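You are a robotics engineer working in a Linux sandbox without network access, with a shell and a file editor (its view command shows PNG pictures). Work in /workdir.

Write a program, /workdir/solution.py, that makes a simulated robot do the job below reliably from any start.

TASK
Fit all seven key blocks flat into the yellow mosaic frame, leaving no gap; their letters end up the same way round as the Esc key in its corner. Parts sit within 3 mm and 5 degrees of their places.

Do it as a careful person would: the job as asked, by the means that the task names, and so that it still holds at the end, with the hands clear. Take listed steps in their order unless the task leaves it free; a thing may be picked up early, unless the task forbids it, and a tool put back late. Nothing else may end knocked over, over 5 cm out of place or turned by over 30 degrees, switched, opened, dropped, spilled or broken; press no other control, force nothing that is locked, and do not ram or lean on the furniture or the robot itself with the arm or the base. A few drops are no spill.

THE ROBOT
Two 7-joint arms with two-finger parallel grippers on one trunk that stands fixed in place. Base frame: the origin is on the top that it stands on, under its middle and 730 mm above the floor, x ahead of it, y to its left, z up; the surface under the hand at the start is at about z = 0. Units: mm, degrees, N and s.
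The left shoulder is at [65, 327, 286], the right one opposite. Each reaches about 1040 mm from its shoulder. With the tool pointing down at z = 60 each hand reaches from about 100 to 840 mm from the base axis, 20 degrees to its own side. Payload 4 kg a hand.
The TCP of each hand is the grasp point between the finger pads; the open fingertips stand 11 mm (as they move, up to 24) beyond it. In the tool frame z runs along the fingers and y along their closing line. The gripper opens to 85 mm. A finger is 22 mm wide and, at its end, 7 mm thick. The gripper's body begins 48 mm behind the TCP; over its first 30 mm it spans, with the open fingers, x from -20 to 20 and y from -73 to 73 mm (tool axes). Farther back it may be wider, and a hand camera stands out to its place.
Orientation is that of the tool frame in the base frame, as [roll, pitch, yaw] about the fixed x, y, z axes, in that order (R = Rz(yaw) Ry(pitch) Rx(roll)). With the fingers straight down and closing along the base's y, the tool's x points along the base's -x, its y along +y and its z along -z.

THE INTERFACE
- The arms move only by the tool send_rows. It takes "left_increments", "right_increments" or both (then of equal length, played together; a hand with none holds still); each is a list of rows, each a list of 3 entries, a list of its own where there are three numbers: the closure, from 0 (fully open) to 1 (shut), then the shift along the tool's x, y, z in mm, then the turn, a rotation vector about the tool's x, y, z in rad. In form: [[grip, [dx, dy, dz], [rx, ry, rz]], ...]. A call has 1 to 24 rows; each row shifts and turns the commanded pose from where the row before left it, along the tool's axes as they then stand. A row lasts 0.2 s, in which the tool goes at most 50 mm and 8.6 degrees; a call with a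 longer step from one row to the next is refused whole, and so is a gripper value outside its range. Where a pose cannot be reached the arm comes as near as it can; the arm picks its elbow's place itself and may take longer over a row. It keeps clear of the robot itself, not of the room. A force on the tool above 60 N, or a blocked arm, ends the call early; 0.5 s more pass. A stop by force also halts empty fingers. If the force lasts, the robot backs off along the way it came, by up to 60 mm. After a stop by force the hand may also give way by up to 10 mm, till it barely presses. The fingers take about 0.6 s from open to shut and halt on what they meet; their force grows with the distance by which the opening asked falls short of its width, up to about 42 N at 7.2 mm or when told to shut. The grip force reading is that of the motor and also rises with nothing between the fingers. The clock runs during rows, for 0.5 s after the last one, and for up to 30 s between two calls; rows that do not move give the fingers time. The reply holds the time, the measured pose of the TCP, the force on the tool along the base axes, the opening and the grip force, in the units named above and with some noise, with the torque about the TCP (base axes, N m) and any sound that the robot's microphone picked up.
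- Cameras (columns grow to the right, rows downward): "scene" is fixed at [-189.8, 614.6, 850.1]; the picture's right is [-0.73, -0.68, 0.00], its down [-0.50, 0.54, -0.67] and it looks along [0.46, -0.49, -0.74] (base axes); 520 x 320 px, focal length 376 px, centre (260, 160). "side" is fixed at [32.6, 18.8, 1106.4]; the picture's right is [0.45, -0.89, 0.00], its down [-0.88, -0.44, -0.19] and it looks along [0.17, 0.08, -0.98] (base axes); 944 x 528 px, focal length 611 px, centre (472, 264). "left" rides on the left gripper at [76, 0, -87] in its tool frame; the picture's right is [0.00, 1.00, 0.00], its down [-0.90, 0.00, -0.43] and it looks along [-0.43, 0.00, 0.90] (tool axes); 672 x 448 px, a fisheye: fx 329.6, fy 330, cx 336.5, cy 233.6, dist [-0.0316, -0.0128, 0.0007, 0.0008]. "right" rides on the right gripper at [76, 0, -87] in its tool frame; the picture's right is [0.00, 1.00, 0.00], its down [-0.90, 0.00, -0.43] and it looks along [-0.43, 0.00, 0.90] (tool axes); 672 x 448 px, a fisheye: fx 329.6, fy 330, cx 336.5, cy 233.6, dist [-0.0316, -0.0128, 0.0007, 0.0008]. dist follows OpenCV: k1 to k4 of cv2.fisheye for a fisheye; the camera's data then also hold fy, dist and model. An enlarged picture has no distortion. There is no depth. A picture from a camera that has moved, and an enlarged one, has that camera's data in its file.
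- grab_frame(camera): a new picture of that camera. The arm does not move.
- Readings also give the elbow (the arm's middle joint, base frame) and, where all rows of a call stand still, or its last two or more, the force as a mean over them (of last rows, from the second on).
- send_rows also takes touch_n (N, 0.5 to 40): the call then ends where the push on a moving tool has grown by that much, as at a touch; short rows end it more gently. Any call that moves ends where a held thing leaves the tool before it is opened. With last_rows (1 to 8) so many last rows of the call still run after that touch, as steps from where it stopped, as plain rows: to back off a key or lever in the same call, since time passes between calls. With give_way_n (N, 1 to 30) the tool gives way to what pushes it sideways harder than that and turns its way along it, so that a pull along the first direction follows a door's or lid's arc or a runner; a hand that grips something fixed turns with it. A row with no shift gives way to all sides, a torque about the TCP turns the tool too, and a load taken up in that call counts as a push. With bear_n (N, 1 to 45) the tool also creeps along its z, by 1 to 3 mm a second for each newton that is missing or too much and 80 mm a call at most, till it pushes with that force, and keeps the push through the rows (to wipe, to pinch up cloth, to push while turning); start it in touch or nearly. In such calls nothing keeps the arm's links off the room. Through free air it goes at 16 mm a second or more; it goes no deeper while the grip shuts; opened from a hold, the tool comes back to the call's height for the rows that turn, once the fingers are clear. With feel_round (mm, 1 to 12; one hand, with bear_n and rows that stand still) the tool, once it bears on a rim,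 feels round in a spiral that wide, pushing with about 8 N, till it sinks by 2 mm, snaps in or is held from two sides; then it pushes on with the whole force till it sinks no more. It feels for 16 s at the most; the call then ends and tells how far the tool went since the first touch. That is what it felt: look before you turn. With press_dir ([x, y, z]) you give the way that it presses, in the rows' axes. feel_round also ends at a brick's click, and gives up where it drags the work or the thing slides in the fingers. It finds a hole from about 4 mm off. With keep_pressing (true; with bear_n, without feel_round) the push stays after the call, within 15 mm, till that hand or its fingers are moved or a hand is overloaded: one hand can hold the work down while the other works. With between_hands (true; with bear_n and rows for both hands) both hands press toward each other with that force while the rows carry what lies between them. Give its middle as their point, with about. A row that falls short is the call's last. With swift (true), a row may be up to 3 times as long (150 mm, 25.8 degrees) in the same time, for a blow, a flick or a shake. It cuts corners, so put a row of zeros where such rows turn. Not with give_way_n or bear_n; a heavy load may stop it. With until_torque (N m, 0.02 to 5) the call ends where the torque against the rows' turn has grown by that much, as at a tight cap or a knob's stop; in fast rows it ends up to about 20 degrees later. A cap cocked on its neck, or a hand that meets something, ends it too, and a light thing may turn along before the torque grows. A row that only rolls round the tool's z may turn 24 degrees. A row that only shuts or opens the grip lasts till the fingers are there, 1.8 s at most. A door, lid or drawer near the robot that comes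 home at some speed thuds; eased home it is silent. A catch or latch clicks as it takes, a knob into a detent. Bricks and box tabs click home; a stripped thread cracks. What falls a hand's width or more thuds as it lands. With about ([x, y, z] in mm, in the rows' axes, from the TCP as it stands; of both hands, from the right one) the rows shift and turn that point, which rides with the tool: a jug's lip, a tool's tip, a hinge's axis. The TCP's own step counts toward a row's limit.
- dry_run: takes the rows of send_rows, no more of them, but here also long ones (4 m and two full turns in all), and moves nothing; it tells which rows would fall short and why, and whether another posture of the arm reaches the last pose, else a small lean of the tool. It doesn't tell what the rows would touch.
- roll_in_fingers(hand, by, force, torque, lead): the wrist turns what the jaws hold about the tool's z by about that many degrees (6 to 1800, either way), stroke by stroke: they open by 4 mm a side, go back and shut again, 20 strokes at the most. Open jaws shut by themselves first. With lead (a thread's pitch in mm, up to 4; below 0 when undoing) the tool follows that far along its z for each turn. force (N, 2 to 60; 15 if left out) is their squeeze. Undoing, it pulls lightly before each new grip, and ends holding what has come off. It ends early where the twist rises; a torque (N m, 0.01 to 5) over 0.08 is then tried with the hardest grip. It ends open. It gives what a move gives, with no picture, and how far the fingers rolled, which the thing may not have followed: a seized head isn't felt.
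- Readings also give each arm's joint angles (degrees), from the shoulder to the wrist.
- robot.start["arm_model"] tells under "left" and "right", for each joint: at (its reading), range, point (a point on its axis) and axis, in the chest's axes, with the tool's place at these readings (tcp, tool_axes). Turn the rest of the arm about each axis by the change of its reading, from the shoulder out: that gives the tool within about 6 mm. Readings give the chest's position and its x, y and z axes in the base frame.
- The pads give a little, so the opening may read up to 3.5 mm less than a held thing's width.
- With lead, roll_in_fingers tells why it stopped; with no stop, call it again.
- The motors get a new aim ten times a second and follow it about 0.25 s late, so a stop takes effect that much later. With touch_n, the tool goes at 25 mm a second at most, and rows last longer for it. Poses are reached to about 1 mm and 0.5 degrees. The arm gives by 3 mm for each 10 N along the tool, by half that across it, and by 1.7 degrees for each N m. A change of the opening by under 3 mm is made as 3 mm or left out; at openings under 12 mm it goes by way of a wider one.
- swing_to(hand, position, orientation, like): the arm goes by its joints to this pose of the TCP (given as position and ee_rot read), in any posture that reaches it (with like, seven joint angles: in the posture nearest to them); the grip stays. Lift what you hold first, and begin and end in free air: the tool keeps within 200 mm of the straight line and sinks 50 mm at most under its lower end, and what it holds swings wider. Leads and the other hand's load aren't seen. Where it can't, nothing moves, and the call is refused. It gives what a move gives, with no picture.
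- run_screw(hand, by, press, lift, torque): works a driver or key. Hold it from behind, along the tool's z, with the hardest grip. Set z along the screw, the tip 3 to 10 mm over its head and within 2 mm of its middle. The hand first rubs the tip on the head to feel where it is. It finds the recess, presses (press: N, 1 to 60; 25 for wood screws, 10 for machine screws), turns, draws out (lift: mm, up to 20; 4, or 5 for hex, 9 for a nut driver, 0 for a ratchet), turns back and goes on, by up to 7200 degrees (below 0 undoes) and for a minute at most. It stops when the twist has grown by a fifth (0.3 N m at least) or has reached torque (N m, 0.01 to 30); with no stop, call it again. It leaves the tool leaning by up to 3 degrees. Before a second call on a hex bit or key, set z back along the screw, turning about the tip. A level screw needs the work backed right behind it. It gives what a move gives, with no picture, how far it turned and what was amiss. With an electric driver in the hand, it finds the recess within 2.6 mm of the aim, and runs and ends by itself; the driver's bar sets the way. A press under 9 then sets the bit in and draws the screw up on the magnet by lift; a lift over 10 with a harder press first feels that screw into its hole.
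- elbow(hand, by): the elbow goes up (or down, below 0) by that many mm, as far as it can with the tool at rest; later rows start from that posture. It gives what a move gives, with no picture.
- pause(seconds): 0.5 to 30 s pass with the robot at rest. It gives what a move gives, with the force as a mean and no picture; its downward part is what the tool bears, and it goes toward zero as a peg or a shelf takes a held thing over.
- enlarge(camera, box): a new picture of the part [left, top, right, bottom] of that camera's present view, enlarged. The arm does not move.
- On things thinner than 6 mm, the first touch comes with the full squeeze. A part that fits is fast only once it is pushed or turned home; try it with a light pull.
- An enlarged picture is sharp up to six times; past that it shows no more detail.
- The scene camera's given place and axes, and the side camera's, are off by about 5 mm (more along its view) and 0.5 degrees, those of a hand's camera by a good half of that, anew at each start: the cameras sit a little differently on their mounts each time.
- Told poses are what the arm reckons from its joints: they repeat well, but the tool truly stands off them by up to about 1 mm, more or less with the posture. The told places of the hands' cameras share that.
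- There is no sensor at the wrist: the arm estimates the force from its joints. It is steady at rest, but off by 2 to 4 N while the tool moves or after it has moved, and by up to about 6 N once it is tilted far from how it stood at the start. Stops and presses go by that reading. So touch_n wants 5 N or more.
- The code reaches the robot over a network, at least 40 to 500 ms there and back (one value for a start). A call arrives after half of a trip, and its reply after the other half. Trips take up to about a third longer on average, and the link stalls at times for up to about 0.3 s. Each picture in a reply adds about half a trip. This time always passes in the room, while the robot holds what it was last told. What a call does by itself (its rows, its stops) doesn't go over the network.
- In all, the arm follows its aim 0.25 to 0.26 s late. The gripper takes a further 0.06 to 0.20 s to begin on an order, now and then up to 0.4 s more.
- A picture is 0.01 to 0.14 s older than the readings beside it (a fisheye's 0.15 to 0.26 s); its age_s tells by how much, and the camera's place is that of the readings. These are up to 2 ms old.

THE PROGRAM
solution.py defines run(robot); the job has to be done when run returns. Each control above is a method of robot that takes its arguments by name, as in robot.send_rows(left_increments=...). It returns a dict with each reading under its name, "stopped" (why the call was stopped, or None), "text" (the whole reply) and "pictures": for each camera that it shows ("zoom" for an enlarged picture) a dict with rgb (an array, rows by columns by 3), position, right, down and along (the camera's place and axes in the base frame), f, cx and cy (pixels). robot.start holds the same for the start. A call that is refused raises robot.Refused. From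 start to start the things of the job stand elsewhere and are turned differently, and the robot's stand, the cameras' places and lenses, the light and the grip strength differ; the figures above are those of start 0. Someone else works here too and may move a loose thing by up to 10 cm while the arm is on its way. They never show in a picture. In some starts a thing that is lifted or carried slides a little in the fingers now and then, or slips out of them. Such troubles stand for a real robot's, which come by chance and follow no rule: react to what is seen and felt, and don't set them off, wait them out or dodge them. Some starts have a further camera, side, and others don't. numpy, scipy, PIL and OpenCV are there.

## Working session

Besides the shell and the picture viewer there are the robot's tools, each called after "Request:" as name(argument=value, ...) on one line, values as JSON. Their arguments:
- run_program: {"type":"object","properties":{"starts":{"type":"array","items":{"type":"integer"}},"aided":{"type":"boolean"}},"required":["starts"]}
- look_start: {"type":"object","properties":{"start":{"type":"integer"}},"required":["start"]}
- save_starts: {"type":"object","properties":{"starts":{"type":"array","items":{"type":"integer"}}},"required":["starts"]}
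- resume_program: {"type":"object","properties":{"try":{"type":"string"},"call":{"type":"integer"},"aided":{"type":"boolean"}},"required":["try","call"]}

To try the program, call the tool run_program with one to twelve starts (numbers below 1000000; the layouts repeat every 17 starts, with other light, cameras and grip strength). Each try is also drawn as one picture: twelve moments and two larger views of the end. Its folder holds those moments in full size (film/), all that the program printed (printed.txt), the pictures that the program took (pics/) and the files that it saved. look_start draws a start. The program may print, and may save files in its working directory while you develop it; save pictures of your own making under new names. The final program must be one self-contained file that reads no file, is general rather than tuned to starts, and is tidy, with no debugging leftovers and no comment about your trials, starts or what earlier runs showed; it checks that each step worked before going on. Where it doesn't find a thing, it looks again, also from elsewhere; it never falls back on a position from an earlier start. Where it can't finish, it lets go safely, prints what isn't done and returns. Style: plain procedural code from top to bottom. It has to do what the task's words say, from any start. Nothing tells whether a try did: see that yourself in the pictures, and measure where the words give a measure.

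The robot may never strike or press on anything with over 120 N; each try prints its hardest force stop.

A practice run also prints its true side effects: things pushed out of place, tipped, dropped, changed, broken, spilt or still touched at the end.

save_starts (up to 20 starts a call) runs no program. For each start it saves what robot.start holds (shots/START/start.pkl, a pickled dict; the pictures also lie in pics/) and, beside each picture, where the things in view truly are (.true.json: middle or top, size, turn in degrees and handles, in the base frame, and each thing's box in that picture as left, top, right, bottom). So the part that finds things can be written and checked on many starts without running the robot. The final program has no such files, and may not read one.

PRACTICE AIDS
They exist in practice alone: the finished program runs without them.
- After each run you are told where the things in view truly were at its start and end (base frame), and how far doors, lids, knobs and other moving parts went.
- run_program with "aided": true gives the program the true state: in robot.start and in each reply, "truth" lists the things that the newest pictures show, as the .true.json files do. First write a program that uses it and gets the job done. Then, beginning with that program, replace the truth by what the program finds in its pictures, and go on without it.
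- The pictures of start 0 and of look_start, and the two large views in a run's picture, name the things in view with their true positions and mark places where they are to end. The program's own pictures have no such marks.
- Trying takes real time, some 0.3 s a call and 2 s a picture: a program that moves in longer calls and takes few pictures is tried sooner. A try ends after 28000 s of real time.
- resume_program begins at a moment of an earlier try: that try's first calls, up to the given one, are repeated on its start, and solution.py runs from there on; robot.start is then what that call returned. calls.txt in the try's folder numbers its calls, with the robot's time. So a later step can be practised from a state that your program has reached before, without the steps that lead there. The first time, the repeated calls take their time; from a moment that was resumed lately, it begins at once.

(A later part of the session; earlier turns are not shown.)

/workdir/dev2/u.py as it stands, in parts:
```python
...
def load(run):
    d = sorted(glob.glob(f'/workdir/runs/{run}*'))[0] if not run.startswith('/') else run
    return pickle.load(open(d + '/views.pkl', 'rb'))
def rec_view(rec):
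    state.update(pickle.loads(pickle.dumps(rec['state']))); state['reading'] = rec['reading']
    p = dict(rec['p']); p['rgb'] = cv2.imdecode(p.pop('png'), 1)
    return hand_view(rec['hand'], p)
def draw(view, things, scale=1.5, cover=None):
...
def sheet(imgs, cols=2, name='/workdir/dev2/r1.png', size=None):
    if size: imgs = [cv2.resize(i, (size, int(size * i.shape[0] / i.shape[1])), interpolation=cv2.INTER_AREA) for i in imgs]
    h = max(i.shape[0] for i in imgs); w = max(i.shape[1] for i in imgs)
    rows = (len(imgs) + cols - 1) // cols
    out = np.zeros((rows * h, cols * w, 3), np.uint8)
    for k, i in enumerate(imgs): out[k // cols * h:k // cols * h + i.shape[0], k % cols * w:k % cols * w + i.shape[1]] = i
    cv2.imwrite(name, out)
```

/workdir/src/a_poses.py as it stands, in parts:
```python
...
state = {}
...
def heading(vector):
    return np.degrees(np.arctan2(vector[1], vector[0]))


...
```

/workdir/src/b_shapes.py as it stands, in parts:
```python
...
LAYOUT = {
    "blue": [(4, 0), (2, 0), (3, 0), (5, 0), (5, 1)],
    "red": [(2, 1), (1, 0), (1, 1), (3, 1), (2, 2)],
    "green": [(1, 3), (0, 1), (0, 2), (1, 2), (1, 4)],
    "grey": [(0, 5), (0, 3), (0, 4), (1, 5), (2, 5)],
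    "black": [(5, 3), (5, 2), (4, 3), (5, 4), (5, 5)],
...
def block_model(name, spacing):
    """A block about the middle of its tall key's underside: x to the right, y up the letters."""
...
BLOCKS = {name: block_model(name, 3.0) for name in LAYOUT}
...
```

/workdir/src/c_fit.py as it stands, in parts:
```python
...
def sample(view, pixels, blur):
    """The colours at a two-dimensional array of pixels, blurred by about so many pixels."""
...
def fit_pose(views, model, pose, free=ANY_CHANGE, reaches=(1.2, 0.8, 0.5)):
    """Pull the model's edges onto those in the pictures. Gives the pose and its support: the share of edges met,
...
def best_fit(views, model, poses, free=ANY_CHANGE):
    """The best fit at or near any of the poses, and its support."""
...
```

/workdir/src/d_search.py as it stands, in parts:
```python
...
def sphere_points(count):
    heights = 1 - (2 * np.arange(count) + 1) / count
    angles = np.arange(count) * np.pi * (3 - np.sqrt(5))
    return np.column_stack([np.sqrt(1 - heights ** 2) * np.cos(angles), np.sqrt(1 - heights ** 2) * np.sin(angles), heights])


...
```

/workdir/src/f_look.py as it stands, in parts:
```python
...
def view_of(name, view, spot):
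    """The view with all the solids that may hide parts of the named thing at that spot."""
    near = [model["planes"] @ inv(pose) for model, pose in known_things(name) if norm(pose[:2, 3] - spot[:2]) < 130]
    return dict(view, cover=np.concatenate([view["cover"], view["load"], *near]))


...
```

View /workdir/dev2/r1.png

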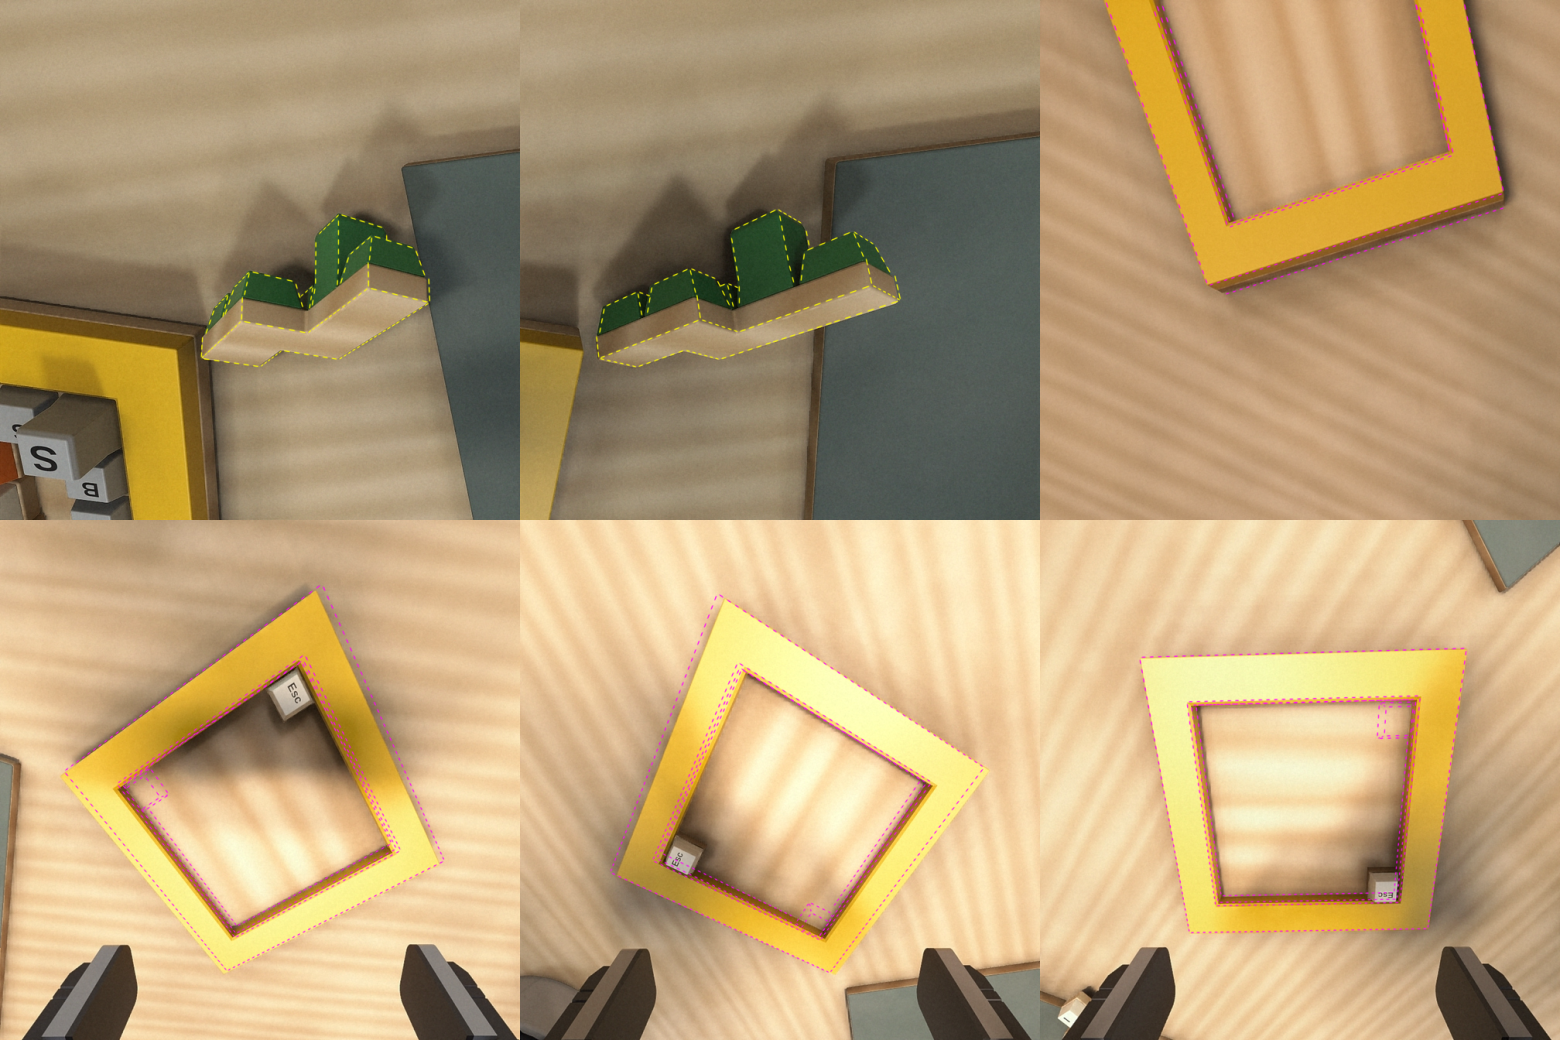

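```bash
cd /workdir/dev2; cat > t6.py <<'EOF'
from u import *
ims = []
for run, t in (('011_start5', 292.0), ('011_start6', 304.7), ('011_start6', 349.4), ('011_start10', 262.5)):
    V = load(run)
    k = [i for i, r in enumerate(V) if 'measure_load' in r['tag'] and abs(r['reading']['clock'] - t) < 0.5][0]
    v = rec_view(V[k]); name, h0 = state['load']; h1 = V[k + 1]['state']['load'][1]
    a = draw(v, [(BLOCKS[name], V[k]['tool'] @ h1, (0, 255, 0), name)], 2.0, cover=1)
    ims.append(a[330:1030, 320:1020])
sheet(ims, 2)
for name, m in BLOCKS.items():
    # centre of mass from the solids
    vol, com = 0, 0
    for c in m['corners'].reshape(-1, 8, 3):
        w = ConvexHull(c).volume; vol += w; com = com + w * c.mean(0)
    com /= vol
    C = m['corners'][ConvexHull(m['corners']).vertices] - com
    U = sphere_points(3000)
    for it in range(900):
        v = C[(U @ C.T).argmax(1)]; g = v - (v * U).sum(1, keepdims=True) * U
        U = U - g / norm(g, axis=1, keepdims=True) * 0.01; U /= norm(U, axis=1, keepdims=True)
    out = []
    while len(U):
        same = U @ U[0] > 0.996; u = U[same].mean(0); out.append((same.sum() / 30, np.degrees(np.arccos(-u[2] / norm(u))), heading(u), (C @ u).max())); U = U[~same]
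    print(name, com, m['corners'].mean(0), ' | '.join('%.0f%% tilt %.0f dir %.0f h %.0f' % o for o in sorted(out)[::-1]))
EOF
python t6.py
```

```text
blue [-3.25 -3.25 10.31] [-3.18 -3.18 11.62] 30% tilt 0 dir 64 h 10 | 25% tilt 93 dir 90 h 12 | 14% tilt 127 dir -108 h 17 | 12% tilt 109 dir -108 h 18 | 10% tilt 141 dir -0 h 24 | 6% tilt 158 dir -180 h 22 | 3% tilt 180 dir -147 h 22 | 0% tilt 72 dir 90 h 15 | 0% tilt 47 dir 90 h 16 | 0% tilt 86 dir 90 h 13 | 0% tilt 15 dir 91 h 13 | 0% tilt 118 dir -109 h 18 | 0% tilt 99 dir -108 h 19 | 0% tilt 91 dir -108 h 20 | 0% tilt 79 dir 90 h 14 | 0% tilt 33 dir 91 h 15 | 0% tilt 25 dir 89 h 14 | 0% tilt 8 dir -106 h 13
red [-3.3  -0.   10.31] [-3.18 -0.   11.62] 33% tilt 0 dir -52 h 10 | 10% tilt 130 dir -135 h 20 | 9% tilt 141 dir -180 h 20 | 9% tilt 110 dir 63 h 20 | 7% tilt 140 dir -90 h 22 | 7% tilt 117 dir 63 h 20 | 7% tilt 130 dir -45 h 24 | 6% tilt 141 dir 0 h 24 | 5% tilt 105 dir 180 h 24 | 4% tilt 140 dir 90 h 22 | 3% tilt 180 dir 158 h 22
green [-6.55  9.85 10.31] [-6.35  9.52 11.62] 31% tilt 0 dir 57 h 10 | 24% tilt 94 dir -0 h 16 | 13% tilt 110 dir -153 h 18 | 9% tilt 158 dir 90 h 20 | 8% tilt 140 dir -180 h 18 | 7% tilt 117 dir -153 h 18 | 4% tilt 130 dir 45 h 20 | 3% tilt 141 dir -90 h 28 | 0% tilt 14 dir 0 h 13 | 0% tilt 7 dir -2 h 12
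grey [ 9.79  9.79 10.31] [ 9.53  9.53 11.62] 36% tilt 150 dir 45 h 18 | 32% tilt 0 dir -132 h 10 | 16% tilt 93 dir -90 h 19 | 16% tilt 93 dir -180 h 19 | 0% tilt 133 dir 45 h 21 | 0% tilt 123 dir 45 h 23 | 0% tilt 23 dir 45 h 19 | 0% tilt 21 dir -91 h 16
black [-3.25 -6.54 10.31] [-3.18 -6.35 11.62] 30% tilt 0 dir 101 h 10 | 25% tilt 93 dir 0 h 12 | 14% tilt 137 dir -154 h 19 | 12% tilt 140 dir -180 h 20 | 7% tilt 158 dir -90 h 21 | 5% tilt 141 dir 90 h 26 | 3% tilt 180 dir -104 h 22 | 3% tilt 105 dir -180 h 24 | 0% tilt 23 dir -1 h 14 | 0% tilt 81 dir 0 h 14 | 0% tilt 74 dir -0 h 15 | 0% tilt 62 dir -0 h 16 | 0% tilt 52 dir 0 h 16 | 0% tilt 44 dir 0 h 16
orange [ 3.33 -6.56 10.28] [ 3.18 -6.35 11.62] 31% tilt 0 dir 61 h 10 | 20% tilt 93 dir 90 h 16 | 11% tilt 141 dir -90 h 18 | 10% tilt 130 dir -135 h 20 | 10% tilt 141 dir 0 h 20 | 7% tilt 105 dir -90 h 20 | 5% tilt 106 dir -0 h 24 | 4% tilt 140 dir -180 h 24 | 3% tilt 180 dir -99 h 22 | 0% tilt 26 dir 90 h 16
cream [ 3.3  -3.3  10.31] [ 3.18 -3.18 11.62] 32% tilt 0 dir -45 h 10 | 22% tilt 95 dir 135 h 17 | 12% tilt 130 dir -45 h 19 | 8% tilt 141 dir -90 h 20 | 8% tilt 140 dir -0 h 20 | 4% tilt 105 dir 0 h 24 | 4% tilt 105 dir -90 h 24 | 3% tilt 141 dir -180 h 24 | 3% tilt 141 dir 90 h 24 | 3% tilt 180 dir -36 h 22 | 0% tilt 120 dir -45 h 19 | 0% tilt 33 dir 134 h 18
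```

View /workdir/dev2/r1.png

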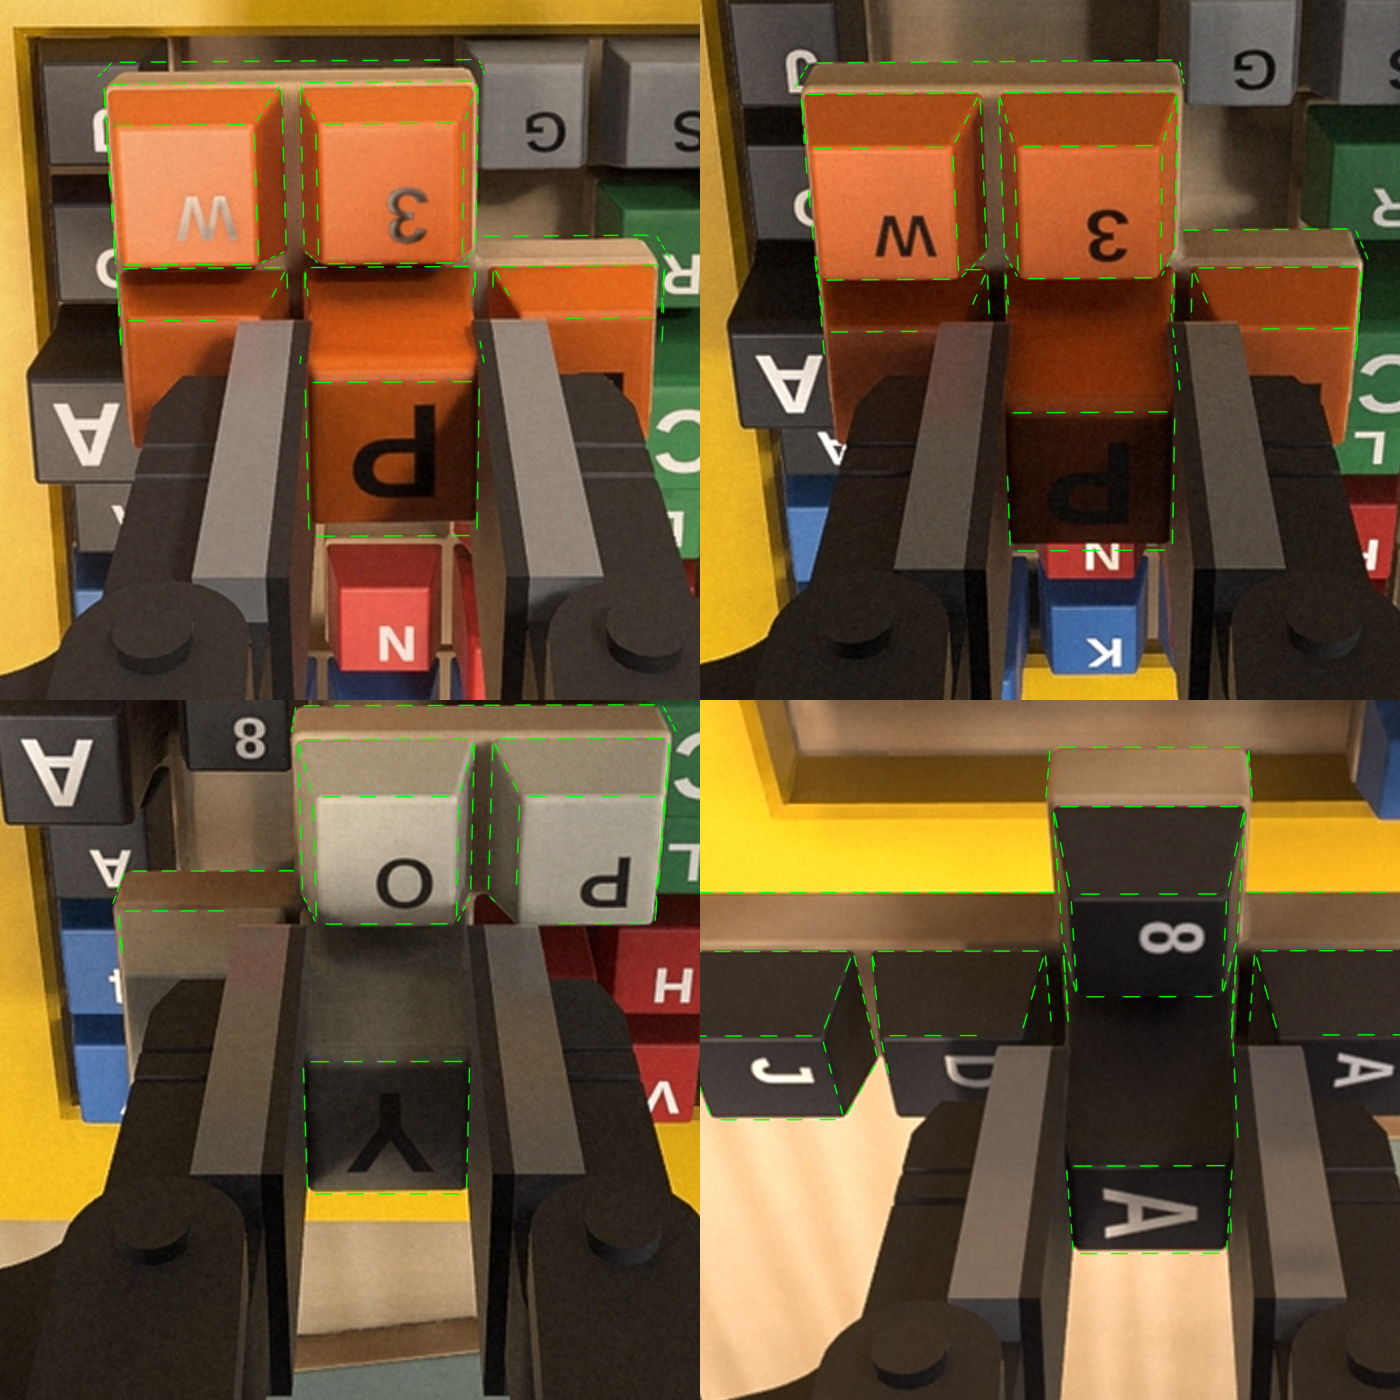

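```bash
cd /workdir/dev2; cat > fitdims.py <<'EOF'
from u import *
import time
pairs, helds = [], []
for d in sorted(glob.glob('/workdir/runs/01[01]_*')):
    if d.endswith('start17'): continue
    V = load(d); n = 0; m = 0
    for i, r in enumerate(V[:-3]):
        if 'look_at' in r['tag'] and 'look_at' in V[i + 1]['tag'] and 'take' in V[i + 2]['tag']:
            a, b = r['state']['loose'], V[i + 2]['state']['loose']
            names = [k for k in a if k in b and not np.allclose(a[k], b[k])]
            if len(names) == 1 and (i + len(d)) % 2 == 0 and n < 4:
                vs = [S.view_of(names[0], rec_view(q), b[names[0]][:3, 3]) for q in V[i:i + 2]]
                for v in vs:
                    S.sample(v, np.zeros((1, 1, 2)), 0.7); v['image'] = np.empty(v['image'].shape, np.uint8) if False else v['image'].astype(np.uint8); v['blurred'] = {}
                pairs.append((names[0], vs, b[names[0]])); n += 1
    del V
print(len(pairs))
P = dict(bh=9.25, bz=0.5, th=9.25, tz=8.15, ch=8.62, lh=6.72, lz=17.4, mh=7.85, mz=15.5, uz=30.8, kh=7.28, kz=32.65)
def setp(P):
    S.BASE_BOTTOM, S.BASE_TOP = (P['bh'], P['bz']), (P['bh'], P['tz'])
    S.LOW_CAP = [(P['ch'], P['tz']), (P['lh'], P['lz'])]
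    S.TALL_CAP = [(P['ch'], P['tz']), (P['mh'], P['mz']), (P['mh'], P['uz']), (P['kh'], P['kz'])]
    return {n: S.block_model(n, 3.0) for n in LAYOUT}
keys = [k for k in P if k not in ('th', 'kz')]
steps = (-0.6, -0.3, 0, 0.3, 0.6)
for rnd in range(4):
    models = {(k, s): setp({**P, k: P[k] + s}) for k in keys for s in steps}
    base = setp(P); table = {key: [] for key in models}; new = []; low = []
    for name, vs, pose in pairs:
        vv = [dict(v, image=v['image'].astype(np.float32), blurred={}) for v in vs]
        pose, sup = best_fit(vv, base[name], [pose]); new.append((name, vs, pose)); low.append(sup)
        for key, ms in models.items():
            table[key].append(fit_pose(vv, ms[name], pose, reaches=(0.6,))[1])
    pairs = new
    print('round', rnd, np.mean(low), flush=True)
    for k in keys:
        y = np.array([np.mean(table[k, s]) for s in steps]); c = np.polyfit(steps, y, 2)
        d = np.clip(-c[1] / (2 * c[0]) if c[0] < -1e-3 else 0.3 * np.sign(c[1]), -0.5, 0.5)
        print('  ', k, P[k], (y * 100).round(1), round(d, 2), flush=True); P[k] = round(P[k] + 0.8 * d, 2)
print(P)
EOF
time python fitdims.py
```

```text
60
round 0 0.627577545114699
   bh 9.25 [57.5 60.4 62.7 59.4 54.9] -0.06
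   bz 0.5 [62.2 62.7 62.7 62.6 62. ] -0.03
   tz 8.15 [62.8 63.2 62.7 61.9 60.7] -0.32
   ch 8.62 [47.7 53.3 62.7 60.  55.3] 0.14
   lh 6.72 [50.9 58.6 62.7 58.5 50.8] -0.0
   lz 17.4 [60.4 61.9 62.7 62.9 62.3] 0.21
   mh 7.85 [56.3 59.4 62.7 60.8 58.6] 0.08
   mz 15.5 [62.6 62.7 62.7 62.7 62.7] 0.3
   uz 30.8 [62.7 62.7 62.7 62.7 62.6] -0.3
   kh 7.28 [60.3 62.  62.7 61.1 59.4] -0.06
round 1 0.6340163257967131
   bh 9.2 [58.5 60.  63.4 62.  57.5] -0.0
   bz 0.47 [63.4 63.5 63.4 62.7 61.7] -0.34
   tz 7.9 [61.2 62.7 63.4 63.4 62.9] 0.18
   ch 8.73 [50.1 58.1 63.4 57.7 56.4] 0.09
   lh 6.72 [52.  59.2 63.4 59.6 51.1] -0.01
   lz 17.57 [62.2 63.2 63.4 62.9 61.5] -0.07
   mh 7.91 [57.8 61.1 63.4 61.2 58.9] 0.03
   mz 15.74 [63.4 63.4 63.4 63.4 63.4] 0.3
   uz 30.56 [63.4 63.4 63.4 63.4 63.4] 0.3
   kh 7.23 [60.6 62.4 63.4 62.3 60.4] -0.01
round 2 0.6313484715677835
   bh 9.2 [58.3 60.1 63.1 60.8 55.9] -0.05
   bz 0.2 [62.8 63.1 63.1 62.7 62.1] -0.19
   tz 8.05 [61.5 62.5 63.1 63.1 62.6] 0.16
   ch 8.8 [51.2 59.9 63.1 56.9 55.3] 0.04
   lh 6.71 [52.6 59.3 63.1 59.1 50.7] -0.02
   lz 17.51 [62.  62.9 63.1 62.5 61.5] -0.06
   mh 7.93 [58.3 61.3 63.1 60.6 58.7] 0.0
   mz 15.98 [63.1 63.1 63.1 63.1 63. ] -0.3
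   uz 30.8 [63.  63.  63.1 63.1 63. ] 0.3
   kh 7.22 [60.1 61.9 63.1 61.8 60. ] -0.0
round 3 0.6293385992787102
   bh 9.16 [58.1 60.  62.9 60.7 55.8] -0.04
   bz 0.05 [62.5 62.8 62.9 62.5 61.8] -0.13
   tz 8.18 [61.4 62.4 62.9 62.7 62. ] 0.08
   ch 8.83 [51.4 60.2 62.9 56.6 54.3] 0.02
   lh 6.69 [52.  58.9 62.9 59.  50.7] -0.01
   lz 17.46 [61.6 62.6 62.9 62.5 61.4] -0.02
   mh 7.93 [58.3 61.4 62.9 60.5 58.6] -0.0
   mz 15.74 [62.9 62.9 62.9 62.9 62.9] -0.3
   uz 31.04 [62.9 62.9 62.9 62.9 62.9] -0.3
   kh 7.22 [59.9 61.6 62.9 61.5 59.7] -0.01
{'bh': np.float64(9.12), 'bz': np.float64(-0.05), 'th': 9.25, 'tz': np.float64(8.25), 'ch': np.float64(8.84), 'lh': np.float64(6.68), 'lz': np.float64(17.44), 'mh': np.float64(7.93), 'mz': np.float64(15.5), 'uz': np.float64(30.8), 'kh': np.float64(7.21), 'kz': 32.65}
real	2m9.671s
user	2m45.026s
sys	0m0.784s
```

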